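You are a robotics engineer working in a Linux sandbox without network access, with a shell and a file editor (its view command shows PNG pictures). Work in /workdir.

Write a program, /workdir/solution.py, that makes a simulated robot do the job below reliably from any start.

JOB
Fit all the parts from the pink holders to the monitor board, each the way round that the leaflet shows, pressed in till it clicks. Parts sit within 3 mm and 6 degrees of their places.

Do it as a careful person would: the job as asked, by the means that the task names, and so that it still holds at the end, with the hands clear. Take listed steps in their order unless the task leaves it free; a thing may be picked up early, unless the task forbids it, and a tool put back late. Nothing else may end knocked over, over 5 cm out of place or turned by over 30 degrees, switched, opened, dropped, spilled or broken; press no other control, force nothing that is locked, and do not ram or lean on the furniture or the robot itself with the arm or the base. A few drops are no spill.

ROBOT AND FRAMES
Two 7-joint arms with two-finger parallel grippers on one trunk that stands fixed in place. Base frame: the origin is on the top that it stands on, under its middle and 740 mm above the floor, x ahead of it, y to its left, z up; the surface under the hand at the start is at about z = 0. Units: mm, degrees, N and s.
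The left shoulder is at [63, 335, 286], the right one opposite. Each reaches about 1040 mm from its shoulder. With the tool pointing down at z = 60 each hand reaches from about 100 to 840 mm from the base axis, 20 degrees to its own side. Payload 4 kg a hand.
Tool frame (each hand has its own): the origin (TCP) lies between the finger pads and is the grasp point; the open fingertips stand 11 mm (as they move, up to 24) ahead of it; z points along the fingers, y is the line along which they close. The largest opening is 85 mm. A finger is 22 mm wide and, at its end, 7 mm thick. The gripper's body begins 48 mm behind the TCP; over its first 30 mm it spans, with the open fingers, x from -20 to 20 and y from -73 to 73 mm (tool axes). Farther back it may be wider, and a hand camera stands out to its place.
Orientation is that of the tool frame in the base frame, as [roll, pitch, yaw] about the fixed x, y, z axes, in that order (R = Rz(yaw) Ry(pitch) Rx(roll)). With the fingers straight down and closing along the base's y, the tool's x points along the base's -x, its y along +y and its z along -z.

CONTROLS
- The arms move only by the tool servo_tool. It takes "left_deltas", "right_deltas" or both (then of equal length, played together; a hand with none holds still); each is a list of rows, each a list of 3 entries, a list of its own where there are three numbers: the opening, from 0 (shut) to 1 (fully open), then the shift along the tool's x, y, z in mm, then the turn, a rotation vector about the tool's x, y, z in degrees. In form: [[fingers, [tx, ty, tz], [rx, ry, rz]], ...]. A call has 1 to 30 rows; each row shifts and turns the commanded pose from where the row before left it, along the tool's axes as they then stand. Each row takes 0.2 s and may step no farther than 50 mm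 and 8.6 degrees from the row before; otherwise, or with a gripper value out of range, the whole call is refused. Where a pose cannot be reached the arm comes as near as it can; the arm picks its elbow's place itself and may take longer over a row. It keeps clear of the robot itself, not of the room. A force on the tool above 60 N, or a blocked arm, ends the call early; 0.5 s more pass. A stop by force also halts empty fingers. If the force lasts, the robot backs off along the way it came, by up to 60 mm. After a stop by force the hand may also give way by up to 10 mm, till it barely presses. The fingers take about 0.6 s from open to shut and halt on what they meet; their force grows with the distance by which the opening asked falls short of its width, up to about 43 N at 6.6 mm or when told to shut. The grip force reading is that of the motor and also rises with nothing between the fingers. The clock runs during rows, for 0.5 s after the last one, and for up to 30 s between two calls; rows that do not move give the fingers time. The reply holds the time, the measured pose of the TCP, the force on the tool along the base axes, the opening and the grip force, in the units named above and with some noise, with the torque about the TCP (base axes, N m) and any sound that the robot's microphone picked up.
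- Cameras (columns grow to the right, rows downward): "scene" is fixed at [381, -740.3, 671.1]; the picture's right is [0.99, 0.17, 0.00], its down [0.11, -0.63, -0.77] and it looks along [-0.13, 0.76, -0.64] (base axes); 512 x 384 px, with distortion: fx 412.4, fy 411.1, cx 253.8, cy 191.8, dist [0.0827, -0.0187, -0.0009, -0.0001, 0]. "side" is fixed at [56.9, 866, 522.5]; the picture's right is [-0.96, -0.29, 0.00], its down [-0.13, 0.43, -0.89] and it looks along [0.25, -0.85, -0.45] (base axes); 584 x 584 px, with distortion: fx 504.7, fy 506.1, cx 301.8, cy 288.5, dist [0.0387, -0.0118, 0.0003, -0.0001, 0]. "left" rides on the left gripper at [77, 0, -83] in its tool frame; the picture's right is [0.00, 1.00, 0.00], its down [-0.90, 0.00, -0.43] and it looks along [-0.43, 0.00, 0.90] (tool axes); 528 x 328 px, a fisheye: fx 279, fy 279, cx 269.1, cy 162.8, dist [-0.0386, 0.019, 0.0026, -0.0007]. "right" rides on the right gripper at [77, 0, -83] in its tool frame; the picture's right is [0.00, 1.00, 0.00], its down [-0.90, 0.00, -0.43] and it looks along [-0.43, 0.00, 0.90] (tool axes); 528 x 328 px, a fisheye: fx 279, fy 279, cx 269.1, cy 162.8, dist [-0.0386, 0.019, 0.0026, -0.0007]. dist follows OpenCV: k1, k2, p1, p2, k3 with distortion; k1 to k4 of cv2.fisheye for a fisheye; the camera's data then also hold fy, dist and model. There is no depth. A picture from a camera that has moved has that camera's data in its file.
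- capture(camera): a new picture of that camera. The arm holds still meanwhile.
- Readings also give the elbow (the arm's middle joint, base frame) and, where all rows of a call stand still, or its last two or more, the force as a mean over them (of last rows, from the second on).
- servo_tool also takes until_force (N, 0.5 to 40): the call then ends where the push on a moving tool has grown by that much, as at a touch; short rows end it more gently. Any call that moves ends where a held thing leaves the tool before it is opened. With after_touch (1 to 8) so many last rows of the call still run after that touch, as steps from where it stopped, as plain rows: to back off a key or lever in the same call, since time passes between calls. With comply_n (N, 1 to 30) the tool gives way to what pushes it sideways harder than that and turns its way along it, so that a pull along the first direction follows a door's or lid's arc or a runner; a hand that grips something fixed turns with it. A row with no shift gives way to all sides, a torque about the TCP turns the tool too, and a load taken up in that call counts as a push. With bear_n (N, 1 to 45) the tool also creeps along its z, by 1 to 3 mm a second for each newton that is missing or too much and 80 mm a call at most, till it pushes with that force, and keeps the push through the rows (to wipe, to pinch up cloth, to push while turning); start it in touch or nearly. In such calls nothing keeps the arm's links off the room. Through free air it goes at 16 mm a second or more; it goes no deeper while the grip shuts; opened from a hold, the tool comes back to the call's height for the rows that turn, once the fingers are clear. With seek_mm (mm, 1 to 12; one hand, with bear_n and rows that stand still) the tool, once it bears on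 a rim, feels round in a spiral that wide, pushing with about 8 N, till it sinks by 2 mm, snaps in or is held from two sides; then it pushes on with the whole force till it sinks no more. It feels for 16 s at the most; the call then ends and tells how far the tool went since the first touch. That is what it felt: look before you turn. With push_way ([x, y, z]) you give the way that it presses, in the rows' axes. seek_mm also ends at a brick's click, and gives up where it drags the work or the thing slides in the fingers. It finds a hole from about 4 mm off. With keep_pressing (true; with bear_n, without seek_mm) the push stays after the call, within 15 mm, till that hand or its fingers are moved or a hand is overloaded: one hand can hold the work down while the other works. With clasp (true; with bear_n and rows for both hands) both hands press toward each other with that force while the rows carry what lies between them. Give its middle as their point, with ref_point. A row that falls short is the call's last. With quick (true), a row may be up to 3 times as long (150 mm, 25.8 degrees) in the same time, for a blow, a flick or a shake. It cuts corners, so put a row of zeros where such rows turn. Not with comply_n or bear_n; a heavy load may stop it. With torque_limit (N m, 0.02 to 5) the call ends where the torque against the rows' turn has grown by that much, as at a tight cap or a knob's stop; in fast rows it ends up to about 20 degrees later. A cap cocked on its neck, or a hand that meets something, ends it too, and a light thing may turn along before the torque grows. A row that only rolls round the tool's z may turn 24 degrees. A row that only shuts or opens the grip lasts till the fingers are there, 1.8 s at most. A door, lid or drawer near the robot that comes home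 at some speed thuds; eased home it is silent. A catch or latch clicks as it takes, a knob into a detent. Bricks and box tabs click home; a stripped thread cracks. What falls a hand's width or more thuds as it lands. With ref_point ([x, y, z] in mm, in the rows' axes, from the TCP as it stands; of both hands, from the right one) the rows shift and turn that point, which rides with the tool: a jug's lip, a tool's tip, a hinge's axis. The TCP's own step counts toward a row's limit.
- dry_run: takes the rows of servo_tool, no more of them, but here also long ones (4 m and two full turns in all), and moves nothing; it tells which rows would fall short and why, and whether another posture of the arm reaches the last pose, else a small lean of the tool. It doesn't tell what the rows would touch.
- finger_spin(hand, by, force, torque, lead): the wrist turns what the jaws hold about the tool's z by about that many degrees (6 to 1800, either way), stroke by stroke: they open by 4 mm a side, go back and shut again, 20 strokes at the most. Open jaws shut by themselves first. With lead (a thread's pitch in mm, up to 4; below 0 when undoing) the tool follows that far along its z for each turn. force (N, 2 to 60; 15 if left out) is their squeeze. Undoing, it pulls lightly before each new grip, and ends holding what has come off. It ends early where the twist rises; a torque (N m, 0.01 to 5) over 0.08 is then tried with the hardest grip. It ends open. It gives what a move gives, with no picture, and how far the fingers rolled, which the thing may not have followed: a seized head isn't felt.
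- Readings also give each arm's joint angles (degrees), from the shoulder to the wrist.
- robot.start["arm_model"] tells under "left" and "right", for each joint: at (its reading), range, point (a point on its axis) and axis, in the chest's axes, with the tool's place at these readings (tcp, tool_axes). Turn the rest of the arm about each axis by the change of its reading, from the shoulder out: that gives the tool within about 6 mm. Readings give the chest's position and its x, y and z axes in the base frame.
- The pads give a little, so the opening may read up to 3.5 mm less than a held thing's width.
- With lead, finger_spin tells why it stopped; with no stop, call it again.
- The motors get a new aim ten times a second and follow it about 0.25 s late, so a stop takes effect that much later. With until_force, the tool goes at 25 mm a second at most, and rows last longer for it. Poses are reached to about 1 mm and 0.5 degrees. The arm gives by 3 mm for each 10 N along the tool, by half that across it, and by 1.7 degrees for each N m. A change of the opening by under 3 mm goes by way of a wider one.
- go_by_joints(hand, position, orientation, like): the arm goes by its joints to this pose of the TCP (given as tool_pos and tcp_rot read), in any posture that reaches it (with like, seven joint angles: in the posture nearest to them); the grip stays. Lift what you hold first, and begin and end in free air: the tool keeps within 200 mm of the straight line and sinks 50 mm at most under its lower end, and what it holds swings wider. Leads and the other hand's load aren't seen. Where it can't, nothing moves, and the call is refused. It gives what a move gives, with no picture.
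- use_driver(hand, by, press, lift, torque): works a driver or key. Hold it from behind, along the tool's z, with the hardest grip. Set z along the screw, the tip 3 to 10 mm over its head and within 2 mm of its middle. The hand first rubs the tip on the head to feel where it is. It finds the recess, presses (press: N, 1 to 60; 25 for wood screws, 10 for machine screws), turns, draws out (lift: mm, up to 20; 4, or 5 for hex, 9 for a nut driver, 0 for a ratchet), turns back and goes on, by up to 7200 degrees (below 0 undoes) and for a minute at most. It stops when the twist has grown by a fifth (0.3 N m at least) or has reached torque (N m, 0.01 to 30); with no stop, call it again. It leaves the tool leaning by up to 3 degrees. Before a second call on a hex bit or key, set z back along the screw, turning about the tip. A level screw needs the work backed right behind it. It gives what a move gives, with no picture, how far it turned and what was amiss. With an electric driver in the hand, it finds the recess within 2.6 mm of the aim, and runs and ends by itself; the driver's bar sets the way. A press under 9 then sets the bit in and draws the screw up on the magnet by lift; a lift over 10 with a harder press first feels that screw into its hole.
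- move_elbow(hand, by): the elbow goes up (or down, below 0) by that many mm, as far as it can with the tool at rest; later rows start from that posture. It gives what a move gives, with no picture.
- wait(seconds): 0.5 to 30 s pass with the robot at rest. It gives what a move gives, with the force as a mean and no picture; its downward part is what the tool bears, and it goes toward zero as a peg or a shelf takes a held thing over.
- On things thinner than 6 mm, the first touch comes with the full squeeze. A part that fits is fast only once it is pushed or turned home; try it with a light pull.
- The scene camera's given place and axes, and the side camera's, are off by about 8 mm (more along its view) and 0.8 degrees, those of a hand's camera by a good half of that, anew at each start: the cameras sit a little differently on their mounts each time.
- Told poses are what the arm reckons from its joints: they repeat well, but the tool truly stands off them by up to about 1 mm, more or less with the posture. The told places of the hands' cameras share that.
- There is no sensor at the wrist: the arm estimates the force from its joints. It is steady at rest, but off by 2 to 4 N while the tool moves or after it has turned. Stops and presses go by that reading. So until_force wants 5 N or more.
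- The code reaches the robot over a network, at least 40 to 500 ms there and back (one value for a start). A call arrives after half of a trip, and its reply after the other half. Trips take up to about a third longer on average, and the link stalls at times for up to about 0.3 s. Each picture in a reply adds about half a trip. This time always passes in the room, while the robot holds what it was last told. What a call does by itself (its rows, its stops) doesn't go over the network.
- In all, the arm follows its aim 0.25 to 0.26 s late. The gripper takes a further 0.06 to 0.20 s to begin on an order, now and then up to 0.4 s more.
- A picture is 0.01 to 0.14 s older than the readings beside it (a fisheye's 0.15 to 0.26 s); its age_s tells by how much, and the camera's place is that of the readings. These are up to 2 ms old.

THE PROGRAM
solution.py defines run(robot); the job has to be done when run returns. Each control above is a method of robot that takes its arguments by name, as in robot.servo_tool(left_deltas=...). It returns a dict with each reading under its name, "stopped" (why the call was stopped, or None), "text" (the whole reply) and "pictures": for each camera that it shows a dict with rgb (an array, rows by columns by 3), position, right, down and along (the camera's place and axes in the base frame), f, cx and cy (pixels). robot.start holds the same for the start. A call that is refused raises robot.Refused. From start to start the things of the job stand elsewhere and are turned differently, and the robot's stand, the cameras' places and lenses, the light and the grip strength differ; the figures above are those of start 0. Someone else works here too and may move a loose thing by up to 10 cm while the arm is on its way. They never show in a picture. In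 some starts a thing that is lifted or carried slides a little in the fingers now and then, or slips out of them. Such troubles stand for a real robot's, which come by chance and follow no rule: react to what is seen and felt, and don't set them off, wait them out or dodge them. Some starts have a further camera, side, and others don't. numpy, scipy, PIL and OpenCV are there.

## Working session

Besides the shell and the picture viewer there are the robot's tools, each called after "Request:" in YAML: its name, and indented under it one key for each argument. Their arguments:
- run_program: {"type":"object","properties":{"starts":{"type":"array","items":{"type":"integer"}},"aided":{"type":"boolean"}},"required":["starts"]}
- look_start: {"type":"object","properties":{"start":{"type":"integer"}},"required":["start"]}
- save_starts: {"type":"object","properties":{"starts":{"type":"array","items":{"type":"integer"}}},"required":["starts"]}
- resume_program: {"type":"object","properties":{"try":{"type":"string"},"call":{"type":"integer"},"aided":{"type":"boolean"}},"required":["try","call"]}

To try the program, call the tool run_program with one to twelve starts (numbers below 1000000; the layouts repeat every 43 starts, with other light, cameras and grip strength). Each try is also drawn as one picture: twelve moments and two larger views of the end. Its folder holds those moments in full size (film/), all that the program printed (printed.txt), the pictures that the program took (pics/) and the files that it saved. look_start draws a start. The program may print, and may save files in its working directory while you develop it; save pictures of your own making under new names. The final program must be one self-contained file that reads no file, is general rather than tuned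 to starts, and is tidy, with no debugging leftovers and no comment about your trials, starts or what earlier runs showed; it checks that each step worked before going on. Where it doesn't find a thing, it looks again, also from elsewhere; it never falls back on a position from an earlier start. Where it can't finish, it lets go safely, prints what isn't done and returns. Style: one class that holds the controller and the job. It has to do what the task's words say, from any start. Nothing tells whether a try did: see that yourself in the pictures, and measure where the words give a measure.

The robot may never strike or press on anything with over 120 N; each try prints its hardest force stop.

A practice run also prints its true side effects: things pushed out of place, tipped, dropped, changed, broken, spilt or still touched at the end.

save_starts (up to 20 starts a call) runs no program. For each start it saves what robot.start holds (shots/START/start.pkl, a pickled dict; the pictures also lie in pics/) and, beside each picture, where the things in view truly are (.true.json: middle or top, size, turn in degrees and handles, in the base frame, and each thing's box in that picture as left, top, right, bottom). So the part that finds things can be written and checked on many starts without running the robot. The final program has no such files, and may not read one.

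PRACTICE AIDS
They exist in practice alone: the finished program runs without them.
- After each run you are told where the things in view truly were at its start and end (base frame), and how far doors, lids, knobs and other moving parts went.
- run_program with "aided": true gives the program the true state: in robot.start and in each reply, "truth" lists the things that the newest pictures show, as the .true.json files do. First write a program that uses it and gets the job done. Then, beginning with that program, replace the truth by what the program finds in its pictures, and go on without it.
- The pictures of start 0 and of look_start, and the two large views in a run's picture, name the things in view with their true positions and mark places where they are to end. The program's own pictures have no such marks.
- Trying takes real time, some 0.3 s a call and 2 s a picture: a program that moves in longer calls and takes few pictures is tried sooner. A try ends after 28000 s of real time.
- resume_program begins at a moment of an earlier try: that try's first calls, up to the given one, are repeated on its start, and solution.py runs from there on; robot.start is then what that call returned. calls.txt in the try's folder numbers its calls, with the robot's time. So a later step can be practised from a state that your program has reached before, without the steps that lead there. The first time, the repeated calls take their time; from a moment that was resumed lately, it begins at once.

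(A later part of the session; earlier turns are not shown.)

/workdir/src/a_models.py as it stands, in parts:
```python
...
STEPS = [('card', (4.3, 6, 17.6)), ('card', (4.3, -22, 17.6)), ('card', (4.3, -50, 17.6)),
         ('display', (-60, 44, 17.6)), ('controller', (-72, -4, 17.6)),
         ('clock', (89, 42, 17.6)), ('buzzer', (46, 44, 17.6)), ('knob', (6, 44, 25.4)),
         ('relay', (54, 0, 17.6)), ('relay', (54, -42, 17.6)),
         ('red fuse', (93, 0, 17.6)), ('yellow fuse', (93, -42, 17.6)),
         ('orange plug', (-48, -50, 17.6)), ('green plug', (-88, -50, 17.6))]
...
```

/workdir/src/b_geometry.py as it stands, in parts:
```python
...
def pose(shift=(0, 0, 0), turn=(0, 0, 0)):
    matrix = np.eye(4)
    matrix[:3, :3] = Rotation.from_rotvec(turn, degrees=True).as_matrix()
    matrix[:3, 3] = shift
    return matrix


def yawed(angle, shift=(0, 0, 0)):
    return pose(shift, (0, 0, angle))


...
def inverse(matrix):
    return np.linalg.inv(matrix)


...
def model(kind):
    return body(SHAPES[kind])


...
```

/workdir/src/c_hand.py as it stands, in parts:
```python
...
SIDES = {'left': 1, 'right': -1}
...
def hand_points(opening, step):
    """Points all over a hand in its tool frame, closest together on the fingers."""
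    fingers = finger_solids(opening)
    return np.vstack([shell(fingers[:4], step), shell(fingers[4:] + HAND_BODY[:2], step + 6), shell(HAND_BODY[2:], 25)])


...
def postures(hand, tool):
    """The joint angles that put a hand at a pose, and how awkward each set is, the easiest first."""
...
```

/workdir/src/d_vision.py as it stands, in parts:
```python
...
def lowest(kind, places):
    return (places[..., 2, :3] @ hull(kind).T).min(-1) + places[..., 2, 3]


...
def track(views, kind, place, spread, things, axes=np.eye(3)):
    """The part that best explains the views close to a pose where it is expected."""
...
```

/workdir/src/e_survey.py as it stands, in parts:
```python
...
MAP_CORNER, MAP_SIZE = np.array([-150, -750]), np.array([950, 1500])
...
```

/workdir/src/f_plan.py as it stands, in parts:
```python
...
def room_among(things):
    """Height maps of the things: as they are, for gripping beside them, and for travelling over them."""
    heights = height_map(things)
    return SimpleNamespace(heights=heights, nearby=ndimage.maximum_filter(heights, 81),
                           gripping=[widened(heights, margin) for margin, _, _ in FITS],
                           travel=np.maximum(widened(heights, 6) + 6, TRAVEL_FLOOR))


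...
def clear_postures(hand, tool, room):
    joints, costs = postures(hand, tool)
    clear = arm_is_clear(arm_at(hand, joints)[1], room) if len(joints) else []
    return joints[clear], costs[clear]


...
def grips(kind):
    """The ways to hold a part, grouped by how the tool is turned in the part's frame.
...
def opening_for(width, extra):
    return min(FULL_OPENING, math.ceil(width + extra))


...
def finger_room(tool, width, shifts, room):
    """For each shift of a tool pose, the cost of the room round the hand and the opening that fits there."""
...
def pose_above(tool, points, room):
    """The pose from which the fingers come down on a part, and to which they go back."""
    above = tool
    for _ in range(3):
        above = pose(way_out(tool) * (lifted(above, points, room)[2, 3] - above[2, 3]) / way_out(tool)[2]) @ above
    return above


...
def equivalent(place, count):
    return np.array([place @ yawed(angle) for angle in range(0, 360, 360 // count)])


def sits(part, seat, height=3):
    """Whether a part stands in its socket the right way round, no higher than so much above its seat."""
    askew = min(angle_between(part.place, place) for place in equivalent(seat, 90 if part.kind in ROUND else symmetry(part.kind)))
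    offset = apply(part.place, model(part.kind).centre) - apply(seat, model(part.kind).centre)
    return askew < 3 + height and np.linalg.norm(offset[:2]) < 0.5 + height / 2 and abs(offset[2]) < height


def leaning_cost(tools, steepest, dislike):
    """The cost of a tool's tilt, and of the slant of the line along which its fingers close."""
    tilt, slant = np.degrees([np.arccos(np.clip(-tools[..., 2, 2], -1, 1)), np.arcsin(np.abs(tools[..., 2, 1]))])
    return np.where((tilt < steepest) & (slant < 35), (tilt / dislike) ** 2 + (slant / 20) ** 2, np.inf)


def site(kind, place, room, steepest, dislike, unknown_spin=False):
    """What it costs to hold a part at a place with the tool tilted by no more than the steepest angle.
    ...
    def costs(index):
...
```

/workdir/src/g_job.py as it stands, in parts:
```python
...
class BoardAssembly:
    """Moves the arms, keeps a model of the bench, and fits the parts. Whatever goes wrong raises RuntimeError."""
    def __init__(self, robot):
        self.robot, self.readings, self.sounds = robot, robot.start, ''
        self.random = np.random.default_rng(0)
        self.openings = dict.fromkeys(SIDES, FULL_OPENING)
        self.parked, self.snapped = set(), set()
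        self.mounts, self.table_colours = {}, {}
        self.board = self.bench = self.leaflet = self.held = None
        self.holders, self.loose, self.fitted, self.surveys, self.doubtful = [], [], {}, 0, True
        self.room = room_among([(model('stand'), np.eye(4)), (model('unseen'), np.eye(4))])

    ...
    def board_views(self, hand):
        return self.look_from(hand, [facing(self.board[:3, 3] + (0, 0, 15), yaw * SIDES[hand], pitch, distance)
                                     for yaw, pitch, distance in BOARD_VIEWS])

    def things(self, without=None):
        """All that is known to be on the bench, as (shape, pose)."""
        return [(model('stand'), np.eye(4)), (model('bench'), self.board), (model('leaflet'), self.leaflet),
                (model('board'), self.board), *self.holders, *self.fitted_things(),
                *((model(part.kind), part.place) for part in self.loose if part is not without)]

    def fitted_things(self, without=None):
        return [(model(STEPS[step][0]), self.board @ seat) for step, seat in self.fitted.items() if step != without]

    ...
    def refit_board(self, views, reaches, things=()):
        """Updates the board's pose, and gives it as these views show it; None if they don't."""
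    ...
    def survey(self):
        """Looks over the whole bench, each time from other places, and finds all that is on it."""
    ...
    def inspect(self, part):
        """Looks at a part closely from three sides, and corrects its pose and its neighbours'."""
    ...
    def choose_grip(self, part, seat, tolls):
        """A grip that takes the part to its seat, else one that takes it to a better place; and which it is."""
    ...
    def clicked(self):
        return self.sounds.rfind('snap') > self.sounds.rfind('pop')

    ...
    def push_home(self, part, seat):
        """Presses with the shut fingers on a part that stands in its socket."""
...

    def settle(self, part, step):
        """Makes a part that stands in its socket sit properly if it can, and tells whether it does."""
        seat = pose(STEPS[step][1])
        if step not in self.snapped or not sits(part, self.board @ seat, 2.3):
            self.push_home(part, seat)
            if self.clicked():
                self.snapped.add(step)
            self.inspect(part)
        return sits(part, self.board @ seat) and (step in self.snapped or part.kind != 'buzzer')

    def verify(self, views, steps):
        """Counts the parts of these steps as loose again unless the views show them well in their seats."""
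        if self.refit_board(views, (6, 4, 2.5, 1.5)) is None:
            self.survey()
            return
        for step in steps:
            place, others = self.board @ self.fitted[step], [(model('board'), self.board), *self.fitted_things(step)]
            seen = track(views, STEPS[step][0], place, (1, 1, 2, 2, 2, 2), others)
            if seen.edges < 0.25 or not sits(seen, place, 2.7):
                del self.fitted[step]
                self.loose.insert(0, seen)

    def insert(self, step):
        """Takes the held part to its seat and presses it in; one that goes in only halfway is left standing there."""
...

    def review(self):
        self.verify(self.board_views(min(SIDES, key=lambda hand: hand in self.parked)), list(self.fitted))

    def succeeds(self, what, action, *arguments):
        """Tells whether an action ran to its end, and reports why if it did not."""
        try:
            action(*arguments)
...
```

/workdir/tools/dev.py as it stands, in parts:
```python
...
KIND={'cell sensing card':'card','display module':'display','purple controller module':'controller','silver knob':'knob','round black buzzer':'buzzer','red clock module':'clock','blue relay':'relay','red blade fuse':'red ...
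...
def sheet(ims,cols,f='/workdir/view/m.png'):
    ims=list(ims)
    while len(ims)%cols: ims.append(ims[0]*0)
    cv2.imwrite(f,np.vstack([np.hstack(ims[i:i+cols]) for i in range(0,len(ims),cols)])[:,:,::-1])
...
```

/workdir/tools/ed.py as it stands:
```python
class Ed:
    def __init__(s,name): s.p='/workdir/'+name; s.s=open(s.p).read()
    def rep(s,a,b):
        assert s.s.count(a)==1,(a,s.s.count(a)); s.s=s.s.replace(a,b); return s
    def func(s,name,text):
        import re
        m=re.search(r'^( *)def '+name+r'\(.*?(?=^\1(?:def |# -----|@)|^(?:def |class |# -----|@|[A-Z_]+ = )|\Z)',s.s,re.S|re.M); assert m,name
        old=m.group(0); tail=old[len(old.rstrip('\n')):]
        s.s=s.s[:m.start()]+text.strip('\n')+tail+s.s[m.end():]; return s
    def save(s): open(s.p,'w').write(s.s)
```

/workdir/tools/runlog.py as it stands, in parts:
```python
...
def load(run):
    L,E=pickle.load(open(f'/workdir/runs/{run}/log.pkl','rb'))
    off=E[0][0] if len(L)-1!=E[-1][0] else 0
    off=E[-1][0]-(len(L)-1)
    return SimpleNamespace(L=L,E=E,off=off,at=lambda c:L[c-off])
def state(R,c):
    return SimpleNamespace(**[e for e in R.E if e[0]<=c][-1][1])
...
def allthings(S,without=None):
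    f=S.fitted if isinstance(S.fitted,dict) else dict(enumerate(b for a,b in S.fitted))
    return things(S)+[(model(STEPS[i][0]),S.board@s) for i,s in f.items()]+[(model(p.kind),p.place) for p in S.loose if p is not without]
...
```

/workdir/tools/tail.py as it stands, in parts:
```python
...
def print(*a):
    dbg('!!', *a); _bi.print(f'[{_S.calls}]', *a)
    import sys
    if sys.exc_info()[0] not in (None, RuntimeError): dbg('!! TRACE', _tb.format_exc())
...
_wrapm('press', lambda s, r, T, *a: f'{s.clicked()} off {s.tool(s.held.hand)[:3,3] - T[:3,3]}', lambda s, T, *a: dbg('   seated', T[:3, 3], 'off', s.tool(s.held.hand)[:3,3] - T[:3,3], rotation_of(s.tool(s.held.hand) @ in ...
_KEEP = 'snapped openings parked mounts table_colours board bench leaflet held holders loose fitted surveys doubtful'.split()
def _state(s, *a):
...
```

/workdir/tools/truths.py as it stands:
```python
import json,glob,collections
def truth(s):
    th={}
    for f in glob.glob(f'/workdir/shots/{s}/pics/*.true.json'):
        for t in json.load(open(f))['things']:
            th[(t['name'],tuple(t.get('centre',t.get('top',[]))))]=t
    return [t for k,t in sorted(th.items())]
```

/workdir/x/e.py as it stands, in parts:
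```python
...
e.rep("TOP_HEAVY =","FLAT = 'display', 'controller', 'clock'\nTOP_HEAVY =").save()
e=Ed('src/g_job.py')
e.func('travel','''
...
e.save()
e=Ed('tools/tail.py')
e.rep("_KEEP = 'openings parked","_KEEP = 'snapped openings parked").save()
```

```bash
cd /workdir; cat > x/ed1.py <<'E'
from ed import Ed
e=Ed('src/g_job.py')
e.func('settle','''
    def settle(self, part, step):
        """Makes a part that stands in its socket sit properly if it can, and tells whether it does."""
        seat = pose(STEPS[step][1])
        if step not in self.pressed or not sits(part, self.board @ seat, 2.3):
            self.push_home(part, seat)
            if self.clicked() or part.kind != 'buzzer':
                self.pressed.add(step)
            self.inspect(part)
        return step in self.pressed and sits(part, self.board @ seat)
''')
e.func('verify','''
    def verify(self, views, steps):
        """Counts the parts of these steps as loose again unless the views show them well in their seats."""
        if not views or self.refit_board(views, (6, 4, 2.5, 1.5)) is None:
            self.doubtful = True
            raise RuntimeError('the board does not show where it was')
        for step in steps:
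            place, others = self.board @ self.fitted[step], [(model('board'), self.board), *self.fitted_things(step)]
            seen = track(views, STEPS[step][0], place, (1, 1, 2, 2, 2, 2), others)
            if step not in self.pressed or seen.edges < 0.25 or not sits(seen, place, 2.7):
                del self.fitted[step]
                self.loose.insert(0, seen)
''')
e.func('review','''
    def review(self):
        if self.doubtful:
            self.survey()
        self.verify(self.board_views(min(SIDES, key=lambda hand: hand in self.parked)), list(self.fitted))
''')
e.s=e.s.replace('self.snapped','self.pressed')
e.save()
t=Ed('tools/tail.py'); t.rep("'snapped openings","'pressed openings").save()
E
tools/py x/ed1.py
cat > x/feas.py <<'E'
import sys
from runlog import *
from truths import truth
exec(open('/workdir/src/g_job.py').read())
R=load('022_start22'); S0=state(R,489); REL=inverse(S0.board)@S0.leaflet; BENCH=S0.bench; B0=S0.board
def job_for(s,sign):
    T=truth(s); j=BoardAssembly(SimpleNamespace(start={}))
    B=[t for t in T if t['name']=='monitor main board'][0]; j.board=yawed(B['yaw'],(*B['centre'][:2],0))
    j.leaflet=j.board@REL; j.bench=BENCH; j.holders=[]
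    j.holders=[(model('wide holder'),pose((0,232,0))@j.board),(model('short holder'),pose((0,-232,0))@j.board)]
    for t in T:
        if t['name'] in KIND:
            k=KIND[t['name']]; P=yawed(t['yaw'])@pose(turn=(sign*t['tilt'],0,0)); P[:3,3]=np.array(t['centre'])-P[:3,:3]@model(k).centre
            P[2,3]+=max(0,-lowest(k,P))
            if not any(p.kind==k and math.dist(p.place[:3,3],P[:3,3])<5 for p in j.loose): j.loose.append(SimpleNamespace(kind=k,place=P,quality=1,t=t))
    return j
if __name__=='__main__':
  for s in map(int,sys.argv[1:]):
    j=job_for(s,1); out=[]; t0=time.time()
    for step,(kind,seat) in enumerate(STEPS):
        ps=[p for p in j.loose if p.kind==kind]
        if not ps: out.append(f'{kind}:unseen'); j.fitted[step]=pose(seat); continue
        p=ps[0]
        for sign in ((1,-1) if p.t['tilt']>5 else (1,)):
            P=yawed(p.t['yaw'])@pose(turn=(sign*p.t['tilt'],0,0)); P[:3,3]=np.array(p.t['centre'])-P[:3,:3]@model(kind).centre; P[2,3]+=max(0,-lowest(kind,P)); p.place=P
            g,d=j.choose_grip(p,pose(seat),np.zeros((2,len(grips(kind)))))
            if not g or not d: out.append(f"{kind}{p.t['centre'][:2]} y{p.t['yaw']:.0f} t{sign*p.t['tilt']}:{'detour' if g else 'NONE'}")
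        j.loose.remove(p); j.fitted[step]=pose(seat)
    print(s,'%.0fs'%(time.time()-t0),' | '.join(out),flush=True)
E
export OMP_NUM_THREADS=1; timeout 550 tools/py x/feas.py 22 26
```

```text
22 26s relay[622.0, -190.0] y-55 t0:detour | red fuse[157.0, 338.0] y-6 t88:NONE | red fuse[157.0, 338.0] y-6 t-88:NONE | yellow fuse[467.0, -288.0] y-61 t88:detour | yellow fuse[467.0, -288.0] y-61 t-88:detour | green plug[311.0, -83.0] y-176 t90:detour
26 32s buzzer[369.0, 139.0] y-166 t165:detour | buzzer[369.0, 139.0] y-166 t-165:detour | red fuse[579.0, 217.0] y82 t88:NONE | red fuse[579.0, 217.0] y82 t-88:NONE | yellow fuse[78.0, -229.0] y-24 t88:detour<string>:1139: RuntimeWarning: invalid value encountered in arcsin
```

```bash
cd /workdir; cat > x/f22.py <<'E'
from runlog import *
R=load('022_start22'); S=state(R,489)
p=[p for p in S.loose if p.kind=='red fuse'][0]; print(p.place)
room=room_among(allthings(S,p)); kind=p.kind
print([(q.kind,q.place[:3,3].round()) for q in S.loose])
for gi,g in enumerate(grips(kind)):
  for v,pl in enumerate(equivalent(p.place,2)):
    tool=pl@g.tool
    lc=leaning_cost(tool,63,60)
    if not np.isfinite(lc): continue
    tight,op=finger_room(tool,g.width,g.shifts,room)
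    below=tool@pose(np.median(g.shifts,0)); 
    if np.isfinite(tight).any(): below=tool@pose(np.median(g.shifts[tight<tight.min()+1],0))
    above=pose((0,0,20))@pose_above(below,hand_points(opening_for(g.width,14),12),room)
    print(gi,v,'w %.0f'%g.width,'z',tool[:3,2].round(2),'x',tool[:3,0].round(2),'tight %.1f'%tight.min(),'rise %.0f'%(above[2,3]-below[2,3]),[(len(postures(h,below)[0]),len(clear_postures(h,below,room)[0]),len(clear_postures(h,above,room)[0])) for h in SIDES])
E
tools/py x/f22.py 2>&1 | head -90
```

```text
[[ -1.     0.    -0.07 159.24]
 [  0.07   0.    -1.   346.81]
 [ -0.    -1.    -0.     2.  ]
 [  0.     0.     0.     1.  ]]
[('green plug', array([312., -94.,   7.])), ('orange plug', array([473., 121.,   0.])), ('red fuse', array([159., 347.,   2.])), ('yellow fuse', array([ 476., -284.,    2.]))]
52 0 w 18 z [-0.06 -0.86 -0.5 ] x [ 0.04  0.5  -0.87] tight inf rise 412 [(72, 72, 28), (0, 0, 0)]
53 0 w 18 z [-0.06 -0.79 -0.61] x [ 0.05  0.61 -0.79] tight inf rise 413 [(75, 75, 28), (0, 0, 0)]
54 0 w 18 z [-0.05 -0.71 -0.71] x [ 0.05  0.71 -0.71] tight inf rise 410 [(78, 78, 32), (0, 0, 0)]
55 0 w 18 z [-0.05 -0.61 -0.79] x [ 0.06  0.79 -0.61] tight inf rise 408 [(0, 0, 32), (0, 0, 0)]
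56 0 w 18 z [-0.04 -0.5  -0.87] x [ 0.06  0.86 -0.5 ] tight inf rise 406 [(0, 0, 30), (0, 0, 0)]
57 0 w 18 z [-0.03 -0.38 -0.92] x [ 0.07  0.92 -0.38] tight inf rise 405 [(0, 0, 28), (0, 0, 0)]
58 0 w 18 z [-0.02 -0.26 -0.97] x [ 0.07  0.96 -0.26] tight inf rise 405 [(0, 0, 32), (0, 0, 0)]
59 0 w 18 z [-0.01 -0.13 -0.99] x [ 0.07  0.99 -0.13] tight inf rise 407 [(0, 0, 40), (61, 0, 0)]
60 0 w 18 z [ 0.  0. -1.] x [0.07 1.   0.  ] tight inf rise 405 [(0, 0, 53), (73, 0, 0)]
61 0 w 18 z [ 0.01  0.13 -0.99] x [0.07 0.99 0.13] tight inf rise 407 [(0, 0, 36), (77, 0, 0)]
62 0 w 18 z [ 0.02  0.26 -0.97] x [0.07 0.96 0.26] tight inf rise 409 [(0, 0, 31), (79, 47, 0)]
63 0 w 18 z [ 0.03  0.38 -0.92] x [0.07 0.92 0.38] tight inf rise 412 [(0, 0, 28), (79, 47, 39)]
64 0 w 18 z [ 0.04  0.5  -0.87] x [0.06 0.86 0.5 ] tight inf rise 415 [(0, 0, 30), (82, 46, 43)]
65 0 w 18 z [ 0.05  0.61 -0.79] x [0.06 0.79 0.61] tight inf rise 419 [(0, 0, 28), (82, 46, 45)]
66 0 w 18 z [ 0.05  0.71 -0.71] x [0.05 0.71 0.71] tight inf rise 423 [(0, 0, 26), (79, 43, 49)]
67 0 w 18 z [ 0.06  0.79 -0.61] x [0.05 0.61 0.79] tight inf rise 427 [(76, 46, 28), (75, 39, 52)]
68 0 w 18 z [ 0.06  0.86 -0.5 ] x [0.04 0.5  0.87] tight inf rise 431 [(73, 43, 16), (67, 35, 56)]
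76 1 w 18 z [ 0.06  0.86 -0.5 ] x [-0.04 -0.5  -0.87] tight inf rise 431 [(73, 43, 16), (64, 32, 54)]
77 1 w 18 z [ 0.06  0.79 -0.61] x [-0.05 -0.61 -0.79] tight inf rise 427 [(76, 46, 28), (74, 38, 50)]
78 1 w 18 z [ 0.05  0.71 -0.71] x [-0.05 -0.71 -0.71] tight inf rise 423 [(0, 0, 26), (79, 43, 47)]
79 1 w 18 z [ 0.05  0.61 -0.79] x [-0.06 -0.79 -0.61] tight inf rise 419 [(0, 0, 28), (82, 46, 42)]
80 1 w 18 z [ 0.04  0.5  -0.87] x [-0.06 -0.86 -0.5 ] tight inf rise 415 [(0, 0, 30), (82, 46, 40)]
81 1 w 18 z [ 0.03  0.38 -0.92] x [-0.07 -0.92 -0.38] tight inf rise 412 [(0, 0, 28), (79, 47, 36)]
82 1 w 18 z [ 0.02  0.26 -0.97] x [-0.07 -0.96 -0.26] tight inf rise 409 [(0, 0, 31), (78, 46, 0)]
83 1 w 18 z [ 0.01  0.13 -0.99] x [-0.07 -0.99 -0.13] tight inf rise 407 [(0, 0, 36), (76, 0, 0)]
84 1 w 18 z [ 0.  0. -1.] x [-0.07 -1.   -0.  ] tight inf rise 405 [(0, 0, 53), (72, 0, 0)]
85 1 w 18 z [-0.01 -0.13 -0.99] x [-0.07 -0.99  0.13] tight inf rise 407 [(0, 0, 40), (58, 0, 0)]
86 1 w 18 z [-0.02 -0.26 -0.97] x [-0.07 -0.96  0.26] tight inf rise 405 [(0, 0, 32), (0, 0, 0)]
87 1 w 18 z [-0.03 -0.38 -0.92] x [-0.07 -0.92  0.38] tight inf rise 405 [(0, 0, 28), (0, 0, 0)]
88 1 w 18 z [-0.04 -0.5  -0.87] x [-0.06 -0.86  0.5 ] tight inf rise 406 [(0, 0, 30), (0, 0, 0)]
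89 1 w 18 z [-0.05 -0.61 -0.79] x [-0.06 -0.79  0.61] tight inf rise 408 [(0, 0, 32), (0, 0, 0)]
90 1 w 18 z [-0.05 -0.71 -0.71] x [-0.05 -0.71  0.71] tight inf rise 410 [(78, 78, 32), (0, 0, 0)]
91 1 w 18 z [-0.06 -0.79 -0.61] x [-0.05 -0.61  0.79] tight inf rise 413 [(75, 75, 28), (0, 0, 0)]
92 1 w 18 z [-0.06 -0.86 -0.5 ] x [-0.04 -0.5   0.87] tight inf rise 412 [(72, 72, 28), (0, 0, 0)]
96 1 w 19 z [ 0.  0. -1.] x [ 1.   -0.07  0.  ] tight inf rise 371 [(0, 0, 53), (81, 0, 0)]
97 1 w 19 z [ 0.13 -0.01 -0.99] x [ 0.99 -0.07  0.13] tight inf rise 376 [(0, 0, 45), (80, 0, 0)]
98 1 w 19 z [ 0.26 -0.02 -0.97] x [ 0.96 -0.07  0.26] tight inf rise 381 [(0, 0, 26), (80, 0, 0)]
99 1 w 19 z [ 0.38 -0.03 -0.92] x [ 0.92 -0.07  0.38] tight inf rise 389 [(0, 0, 6), (76, 0, 0)]
100 1 w 19 z [ 0.5  -0.04 -0.87] x [ 0.86 -0.06  0.5 ] tight inf rise 402 [(0, 0, 8), (74, 0, 0)]
101 1 w 19 z [ 0.61 -0.05 -0.79] x [ 0.79 -0.06  0.61] tight inf rise 407 [(0, 0, 8), (74, 0, 0)]
102 1 w 19 z [ 0.71 -0.05 -0.71] x [ 0.71 -0.05  0.71] tight inf rise 416 [(0, 0, 4), (74, 40, 0)]
103 1 w 19 z [ 0.79 -0.06 -0.61] x [ 0.61 -0.05  0.79] tight inf rise 423 [(0, 0, 8), (74, 52, 0)]
104 1 w 19 z [ 0.86 -0.06 -0.5 ] x [ 0.5  -0.04  0.87] tight inf rise 432 [(0, 0, 4), (0, 0, 0)]
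112 0 w 19 z [-0.86  0.06 -0.5 ] x [ 0.5  -0.04 -0.87] tight inf rise 133 [(76, 76, 74), (0, 0, 0)]
113 0 w 19 z [-0.79  0.06 -0.61] x [ 0.61 -0.05 -0.79] tight inf rise 116 [(77, 77, 74), (0, 0, 0)]
114 0 w 19 z [-0.71  0.05 -0.71] x [ 0.71 -0.05 -0.71] tight inf rise 101 [(77, 77, 76), (0, 0, 0)]
115 0 w 19 z [-0.61  0.05 -0.79] x [ 0.79 -0.06 -0.61] tight inf rise 101 [(79, 79, 77), (74, 74, 0)]
116 0 w 19 z [-0.5   0.04 -0.87] x [ 0.86 -0.06 -0.5 ] tight inf rise 101 [(0, 0, 79), (74, 74, 72)]
117 0 w 19 z [-0.38  0.03 -0.92] x [ 0.92 -0.07 -0.38] tight inf rise 100 [(0, 0, 0), (74, 74, 76)]
118 0 w 19 z [-0.26  0.02 -0.97] x [ 0.96 -0.07 -0.26] tight inf rise 99 [(0, 0, 0), (75, 75, 76)]
119 0 w 19 z [-0.13  0.01 -0.99] x [ 0.99 -0.07 -0.13] tight 0.2 rise 85 [(0, 0, 0), (79, 67, 69)]
120 0 w 19 z [ 0.  0. -1.] x [ 1.   -0.07  0.  ] tight inf rise 371 [(0, 0, 53), (81, 0, 0)]
121 0 w 19 z [ 0.13 -0.01 -0.99] x [ 0.99 -0.07  0.13] tight inf rise 376 [(0, 0, 45), (80, 0, 0)]
122 0 w 19 z [ 0.26 -0.02 -0.97] x [ 0.96 -0.07  0.26] tight inf rise 381 [(0, 0, 26), (80, 0, 0)]
123 0 w 19 z [ 0.38 -0.03 -0.92] x [ 0.92 -0.07  0.38] tight inf rise 389 [(0, 0, 6), (76, 0, 0)]
124 0 w 19 z [ 0.5  -0.04 -0.87] x [ 0.86 -0.06  0.5 ] tight inf rise 402 [(0, 0, 8), (74, 0, 0)]
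125 0 w 19 z [ 0.61 -0.05 -0.79] x [ 0.79 -0.06  0.61] tight inf rise 407 [(0, 0, 8), (74, 0, 0)]
126 0 w 19 z [ 0.71 -0.05 -0.71] x [ 0.71 -0.05  0.71] tight inf rise 416 [(0, 0, 4), (74, 40, 0)]
127 0 w 19 z [ 0.79 -0.06 -0.61] x [ 0.61 -0.05  0.79] tight inf rise 423 [(0, 0, 8), (74, 52, 0)]
128 0 w 19 z [ 0.86 -0.06 -0.5 ] x [ 0.5  -0.04  0.87] tight inf rise 432 [(0, 0, 4), (0, 0, 0)]
136 1 w 19 z [-0.86  0.06 -0.5 ] x [ 0.5  -0.04 -0.87] tight inf rise 133 [(76, 76, 74), (0, 0, 0)]
137 1 w 19 z [-0.79  0.06 -0.61] x [ 0.61 -0.05 -0.79] tight inf rise 116 [(77, 77, 74), (0, 0, 0)]
138 1 w 19 z [-0.71  0.05 -0.71] x [ 0.71 -0.05 -0.71] tight inf rise 101 [(77, 77, 76), (0, 0, 0)]
139 1 w 19 z [-0.61  0.05 -0.79] x [ 0.79 -0.06 -0.61] tight inf rise 101 [(79, 79, 77), (74, 74, 0)]
140 1 w 19 z [-0.5   0.04 -0.87] x [ 0.86 -0.06 -0.5 ] tight inf rise 101 [(0, 0, 79), (74, 74, 72)]
141 1 w 19 z [-0.38  0.03 -0.92] x [ 0.92 -0.07 -0.38] tight inf rise 100 [(0, 0, 0), (74, 74, 76)]
142 1 w 19 z [-0.26  0.02 -0.97] x [ 0.96 -0.07 -0.26] tight inf rise 99 [(0, 0, 0), (75, 75, 76)]
143 1 w 19 z [-0.13  0.01 -0.99] x [ 0.99 -0.07 -0.13] tight 0.2 rise 85 [(0, 0, 0), (79, 67, 69)]
144 0 w 19 z [ 0.  0. -1.] x [-1.    0.07 -0.  ] tight inf rise 371 [(0, 0, 50), (81, 0, 0)]
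145 0 w 19 z [-0.13  0.01 -0.99] x [-0.99  0.07  0.13] tight inf rise 336 [(0, 0, 55), (79, 71, 0)]
146 0 w 19 z [-0.26  0.02 -0.97] x [-0.96  0.07  0.26] tight inf rise 329 [(0, 0, 58), (75, 75, 0)]
147 0 w 19 z [-0.38  0.03 -0.92] x [-0.92  0.07  0.38] tight inf rise 320 [(0, 0, 56), (74, 74, 0)]
148 0 w 19 z [-0.5   0.04 -0.87] x [-0.86  0.06  0.5 ] tight inf rise 301 [(0, 0, 58), (74, 74, 0)]
149 0 w 19 z [-0.61  0.05 -0.79] x [-0.79  0.06  0.61] tight inf rise 101 [(78, 78, 76), (74, 74, 0)]
150 0 w 19 z [-0.71  0.05 -0.71] x [-0.71  0.05  0.71] tight inf rise 101 [(76, 76, 74), (0, 0, 0)]
151 0 w 19 z [-0.79  0.06 -0.61] x [-0.61  0.05  0.79] tight inf rise 100 [(76, 76, 72), (0, 0, 0)]
152 0 w 19 z [-0.86  0.06 -0.5 ] x [-0.5   0.04  0.87] tight inf rise 100 [(75, 75, 72), (0, 0, 0)]
160 1 w 19 z [ 0.86 -0.06 -0.5 ] x [-0.5   0.04 -0.87] tight inf rise 477 [(0, 0, 0), (0, 0, 0)]
161 1 w 19 z [ 0.79 -0.06 -0.61] x [-0.61  0.05 -0.79] tight inf rise 460 [(0, 0, 0), (74, 52, 0)]
162 1 w 19 z [ 0.71 -0.05 -0.71] x [-0.71  0.05 -0.71] tight inf rise 442 [(0, 0, 0), (74, 40, 0)]
163 1 w 19 z [ 0.61 -0.05 -0.79] x [-0.79  0.06 -0.61] tight inf rise 424 [(0, 0, 4), (74, 0, 0)]
164 1 w 19 z [ 0.5  -0.04 -0.87] x [-0.86  0.06 -0.5 ] tight inf rise 407 [(0, 0, 8), (74, 0, 0)]
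165 1 w 19 z [ 0.38 -0.03 -0.92] x [-0.92  0.07 -0.38] tight inf rise 390 [(0, 0, 6), (76, 0, 0)]
166 1 w 19 z [ 0.26 -0.02 -0.97] x [-0.96  0.07 -0.26] tight inf rise 381 [(0, 0, 24), (80, 0, 0)]
167 1 w 19 z [ 0.13 -0.01 -0.99] x [-0.99  0.07 -0.13] tight inf rise 376 [(0, 0, 43), (80, 0, 0)]
```

```bash
cd /workdir; cat > x/lf.py <<'E'
from runlog import *
from truths import truth
import collections
print(collections.Counter(t['name'] for s in range(43) for t in truth(s)))
for r in ['020_start0','020_start11','022_start22','022_start26','022_start29','022_start5','019_start30']:
    R=load(r); S=SimpleNamespace(**R.E[-1][1]); rel=inverse(S.board)@S.leaflet
    print(r,S.board[:2,3].round(),rel[:3,3].round(),round(math.degrees(math.atan2(rel[1,0],rel[0,0]))),[ (inverse(S.board)@p)[:2,3].round() for _,p in S.holders])
for s in range(43):
    print(s,[(KIND[t['name']][:6],int(t['centre'][0]),int(t['centre'][1])) for t in truth(s) if t['name'] in KIND and (t['centre'][0]<170 or t['centre'][0]>590 or abs(t['centre'][1])>470)])
E
tools/py x/lf.py
```

```text
Counter({'cell sensing card': 129, 'blue relay': 86, 'display module': 43, 'green terminal plug': 43, 'orange terminal plug': 43, 'purple controller module': 43, 'red blade fuse': 43, 'red clock module': 43, 'round black buzzer': 43, 'silver knob': 43, 'yellow blade fuse': 43, 'monitor board leaflet': 35, 'monitor main board': 28, 'pink parts holder': 18, 'door lever': 5})
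020_start0 [354.  55.] [  6. 160.   0.] 2 [array([-232.,    1.]), array([226.,  -2.])]
020_start11 [307.   8.] [-13. 165.   0.] -1 [array([236.,  -7.]), array([-229.,    4.])]
022_start22 [355.  55.] [-14. 162.   0.] 0 [array([-220.,   10.]), array([232.,  -1.])]
022_start26 [305.   5.] [ 83. 155.   0.] 0 [array([-221.,   -7.]), array([231.,  -0.])]
022_start29 [355.   5.] [ -1. 168.   0.] 0 [array([-221.,   16.]), array([235.,  -9.])]
022_start5 [357.  54.] [ -2. 167.   0.] 0 [array([222.,  11.]), array([-231.,   -2.])]
019_start30 [355.  54.] [ -1. 165.   0.] 1 [array([-220.,    9.]), array([226.,  -9.])]
0 [('red fu', 68, 178)]
1 [('relay', 168, 75), ('green ', 27, -167)]
2 [('green ', 66, -156), ('contro', 115, 57), ('red fu', 153, 175), ('knob', 135, -187)]
3 [('green ', 155, -85), ('knob', 123, -32)]
4 [('knob', 136, 33)]
5 [('green ', 147, -227), ('clock', 143, -158)]
6 [('displa', 166, 350), ('green ', 126, -229), ('red fu', 157, 22), ('knob', 106, -112)]
7 [('relay', 127, -98), ('displa', 110, 62), ('clock', 95, -160), ('knob', 162, -260)]
8 [('buzzer', 163, 291)]
9 [('relay', 153, -58), ('relay', 167, 26), ('contro', 167, 192)]
10 [('red fu', 148, 148), ('clock', 156, -204), ('yellow', 153, 12)]
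11 [('green ', 149, -4), ('contro', 18, 173), ('knob', 159, 116), ('yellow', 121, -223)]
12 [('relay', 126, -184), ('relay', 159, -89), ('displa', 153, 189), ('clock', 11, -164), ('buzzer', 129, -139), ('yellow', 91, -32)]
13 [('relay', 168, 164), ('displa', 150, 46), ('clock', 151, -135)]
14 [('green ', 126, 76), ('orange', 151, -65), ('yellow', 83, -38)]
15 [('relay', 126, 31), ('contro', 139, 154)]
16 [('relay', 115, 77), ('buzzer', 132, 225)]
17 [('relay', 154, 159), ('orange', 136, 264), ('clock', 137, -49)]
18 [('relay', 166, 55), ('red fu', 155, 147), ('yellow', 147, -176)]
19 [('relay', 149, 179)]
20 [('relay', 57, -169), ('displa', 66, 221), ('green ', 157, -80), ('orange', 163, -9), ('red fu', 113, 67)]
21 [('displa', 42, 201), ('contro', 142, 31)]
22 [('relay', 622, -190), ('red fu', 157, 338)]
23 [('relay', 134, 52), ('orange', 109, 452), ('knob', 125, 118)]
24 [('relay', 134, 204), ('green ', 167, -29), ('clock', 119, 17)]
25 [('relay', 134, 72), ('relay', 150, 284), ('orange', 148, 20), ('contro', 34, 226), ('clock', 73, -225), ('buzzer', 98, -37), ('knob', 149, -42)]
26 [('displa', 145, 56), ('green ', 130, -22), ('clock', 132, -156), ('yellow', 78, -229)]
27 [('relay', 151, -158), ('displa', 158, 238), ('contro', 144, 2)]
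28 [('relay', 149, 35), ('displa', 108, 118), ('red fu', 158, 295), ('yellow', 112, -8)]
29 [('contro', 169, 242), ('red fu', 93, 221)]
30 []
31 [('relay', 75, -154), ('relay', 100, 231), ('displa', 159, 106), ('contro', 105, -59), ('buzzer', 163, -71)]
32 [('orange', 161, 259), ('contro', 148, 131), ('clock', 122, -106), ('buzzer', 130, 193)]
33 [('displa', 134, 193), ('contro', 595, 292), ('buzzer', 164, 28), ('knob', 148, -86)]
34 [('relay', 148, 74), ('green ', 121, -123), ('red fu', 86, 203), ('clock', 126, -12), ('knob', 149, 228)]
35 [('relay', 132, 185), ('green ', 127, -51), ('orange', 40, 135)]
36 [('buzzer', 153, 83), ('yellow', 148, -276)]
37 [('relay', 152, 64)]
38 [('displa', 123, 72), ('green ', 140, -60)]
39 [('knob', 144, 104)]
40 [('relay', 108, -163), ('orange', 100, 2), ('contro', 119, 208), ('knob', 88, -45), ('yellow', 142, -72)]
41 [('yellow', 96, -19)]
42 [('relay', 117, 40), ('contro', 159, 349)]
```

```bash
cd /workdir; cat > x/lf.py <<'E'
from runlog import *
from truths import truth
for s in range(43):
    T=truth(s); g=lambda n:[(t['centre'][:2],t['yaw']) for t in T if t['name']==n]
    print(s,g('monitor main board'),g('monitor board leaflet'),[c for c,y in g('cell sensing card')])
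E
tools/py x/lf.py | sed 's/\.0//g' | head -24
```

```text
0 [] [] [[325, 327], [383, -207], [445, -203]]
1 [([305, 55], -90)] [([564, 68], -89)] [[275, 327], [337, -211], [399, -212]]
2 [([305, 5], -90)] [([562, 19], -91)] [[254, 269], [337, -273], [399, -269]]
3 [([355, 55], -90)] [] [[325, 327], [380, -213], [442, -217]]
4 [] [([617, 55], -90)] [[342, 318], [354, -222], [415, -217]]
5 [] [([617, 55], -90)] [[325, 327], [395, -207], [457, -207]]
6 [] [([555, 6], -90)] [[263, 292], [333, -267], [395, -267]]
7 [] [([617, 12], -90)] [[325, 277], [385, -279], [447, -282]]
8 [([355, 55], -90)] [([608, 53], -92)] [[325, 327], [338, -249], [399, -256]]
9 [([355, 55], -90)] [([610, 39], -89)] [[328, 321], [378, -217], [440, -214]]
10 [([355, 55], -90)] [] [[314, 318], [383, -217], [445, -217]]
11 [([305, 5], -90)] [([565, 24], -90)] [[275, 277], [333, -267], [395, -267]]
12 [] [([567, 5], -90)] [[254, 279], [342, -263], [404, -260]]
13 [] [([617, 55], -90)] [[341, 361], [383, -217], [445, -217]]
14 [([355, 55], -90)] [([604, 6], -90)] [[295, 338], [385, -209], [447, -210]]
15 [([355, 55], -90)] [([617, 55], -90)] [[325, 327], [383, -217], [445, -217]]
16 [([355, 55], -90)] [] [[337, 331], [341, -213], [403, -218]]
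17 [([355, 55], -90)] [([608, 52], -89)] [[325, 327], [331, -245], [390, -228]]
18 [([355, 55], -90)] [] [[325, 327], [394, -230], [456, -226]]
19 [([355, 5], -90)] [([617, 5], -90)] [[334, 270], [383, -265], [445, -266]]
20 [([305, 5], -90)] [([567, 5], -90)] [[286, 267], [333, -267], [395, -267]]
21 [([305, 5], -90)] [([558, 21], -89)] [[275, 277], [333, -267], [395, -267]]
22 [([355, 55], -90)] [] [[336, 316], [383, -217], [445, -217]]
23 [] [([567, 105], -90)] [[266, 370], [299, -172], [359, -157]]
```

```bash
cd /workdir; cat > x/ed2.py <<'E'
from ed import Ed
e=Ed('x/feas.py')
e.rep("""    B=[t for t in T if t['name']=='monitor main board'][0]; j.board=yawed(B['yaw'],(*B['centre'][:2],0))
    j.leaflet=j.board@REL; j.bench=BENCH; j.holders=[]
    j.holders=[(model('wide holder'),pose((0,232,0))@j.board),(model('short holder'),pose((0,-232,0))@j.board)]
""","""    C=sorted([np.array(t['centre']) for t in T if t['name']=='cell sensing card'],key=lambda c:c[0]-1000*(c[1]>0))
    B=[t['centre'] for t in T if t['name']=='monitor main board'] or [min(itertools.product((305,355),(5,55,105)),key=lambda b:math.dist(b,C[0][:2]-(-30,272))+math.dist(b,C[1][:2]-(28,-272)))]
    j.board=yawed(-90,(*B[0][:2],0))
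    L=[t for t in T if t['name']=='monitor board leaflet']; L=L[0] if L else dict(centre=j.board[:3,3]+(262,0,0),yaw=-90)
    j.leaflet=yawed(L['yaw'],(L['centre'][0]-96,L['centre'][1],0))@pose(turn=(63,0,0)); j.bench=BENCH
    a=math.degrees(math.atan2(*(C[2]-C[1])[1::-1]))
    j.holders=[(model('wide holder'),yawed(-90,C[0]*(1,1,0))@pose((40,30,0))),(model('short holder'),yawed(a-90,C[1]*(1,1,0))@pose((-40,-28,0)))]
""").save()
E
tools/py x/ed2.py; export OMP_NUM_THREADS=1 OPENBLAS_NUM_THREADS=1; (tools/py x/feas.py $(seq 0 2 42) > x/feas_a.txt 2>&1 &) ; (tools/py x/feas.py $(seq 1 2 42) > x/feas_b.txt 2>&1 &) ; sleep 570; cat x/feas_?.txt | grep -v Warn | sed 's/\.0//g' | tr '|' '\n' | grep -c detour; cat x/feas_?.txt | sed 's/\.0//g'| awk -F'|' '{split($1,a," "); s=a[1]" "a[2]; for(i=1;i<=NF;i++) if($i~/NONE/) s=s" |"$i; print s}'
```

```text
116
<string>:1139: RuntimeWarning:
0 18s
2 23s
4 12s
6 22s
8 18s
10 11s
12 17s
14 30s
16 16s |16 16s red fuse[225, 315] y38 t88:NONE 
18 14s
20 16s |20 16s controller[195, 188] y155 t33:NONE  | controller[195, 188] y155 t-33:NONE  | red fuse[113, 67] y-149 t88:NONE  | red fuse[113, 67] y-149 t-88:NONE 
22 22s |22 22s relay[622, -190] y-55 t0:NONE  | red fuse[157, 338] y-6 t88:NONE  | red fuse[157, 338] y-6 t-88:NONE 
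24 13s
26 34s
28 20s
30 15s
32 24s
34 77s
36 16s
38 16s | yellow fuse[372, -110] y-70 t-88:NONE
40 21s
42 14s |42 14s clock[569, -217] y-107 t29:NONE  | clock[569, -217] y-107 t-29:NONE 
<string>:1139: RuntimeWarning:
1 18s
3 22s
5 11s
7 17s
9 11s
11 13s
13 23s
15 20s
17 23s
19 16s
21 21s
23 51s
25 24s
27 20s |27 20s red fuse[485, 175] y-18 t88:NONE  | red fuse[485, 175] y-18 t-88:NONE 
29 22s | red fuse[93, 221] y103 t-88:NONE 
31 29s
33 10s
35 24s | red fuse[180, 327] y87 t88:NONE 
37 16s
39 13s
41 17s
```

```bash
cd /workdir; cat > x/fdbg.py <<'E'
import sys; sys.path.insert(0,'/workdir/x')
from feas import *
ims=[]
for a in sys.argv[1:]:
    s,step,sign=map(int,a.split(',')); j=job_for(s,sign); kind=STEPS[step][0]
    for i in range(step):
        j.loose.remove([p for p in j.loose if p.kind==STEPS[i][0]][0]); j.fitted[i]=pose(STEPS[i][1])
    p=[p for p in j.loose if p.kind==kind][0]; room=room_among(j.things(p)); n=[0,0,0]; best=np.inf
    src=site(kind,p.place,room,63,60)
    for gi,g in enumerate(grips(kind)):
        if np.isfinite(src.least[gi]):
            n[0]+=1; n[1]+=any(np.isfinite(finger_room(pl@g.tool,g.width,g.shifts,room)[0]).any() for pl in src.places if np.isfinite(leaning_cost(pl@g.tool,63,60)))
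            c=(src.costs(gi)[0]+g.costs).min(); n[2]+=np.isfinite(c); best=min(best,c)
    print(s,kind,p.t['centre'],n,best)
    H=room_among(j.things()).heights; c=(np.array(p.t['centre'][:2])-MAP_CORNER).astype(int)
    im=cv2.applyColorMap((np.sqrt(np.clip(H[c[0]-100:c[0]+100,c[1]-100:c[1]+100],0,120)/120)*255).astype(np.uint8)[::-1,::-1],cv2.COLORMAP_JET)
    im=cv2.resize(im,(300,300)); cv2.putText(im,a,(3,13),0,.45,(255,255,255),1); ims.append(im[:,:,::-1])
sheet(ims,4)
E
tools/py x/fdbg.py 16,10,1 20,10,1 22,10,1 38,11,-1 42,5,1 27,10,1 29,10,-1 35,10,1 2>&1 | grep -v -i warn
```

```text
16 red fuse [225.0, 315.0, 2.0] [102, 0, np.int64(0)] inf
20 red fuse [113.0, 67.0, 2.0] [102, 0, np.int64(0)] inf
22 red fuse [157.0, 338.0, 2.0] [102, 1, np.int64(0)] inf
38 yellow fuse [372.0, -110.0, 7.0] [102, 0, np.int64(0)] inf
42 clock [569.0, -217.0, 8.0] [64, 0, np.int64(0)] inf
27 red fuse [485.0, 175.0, 2.0] [102, 0, np.int64(0)] inf
29 red fuse [93.0, 221.0, 2.0] [102, 2, np.int64(0)] inf
35 red fuse [180.0, 327.0, 2.0] [102, 0, np.int64(0)] inf
```

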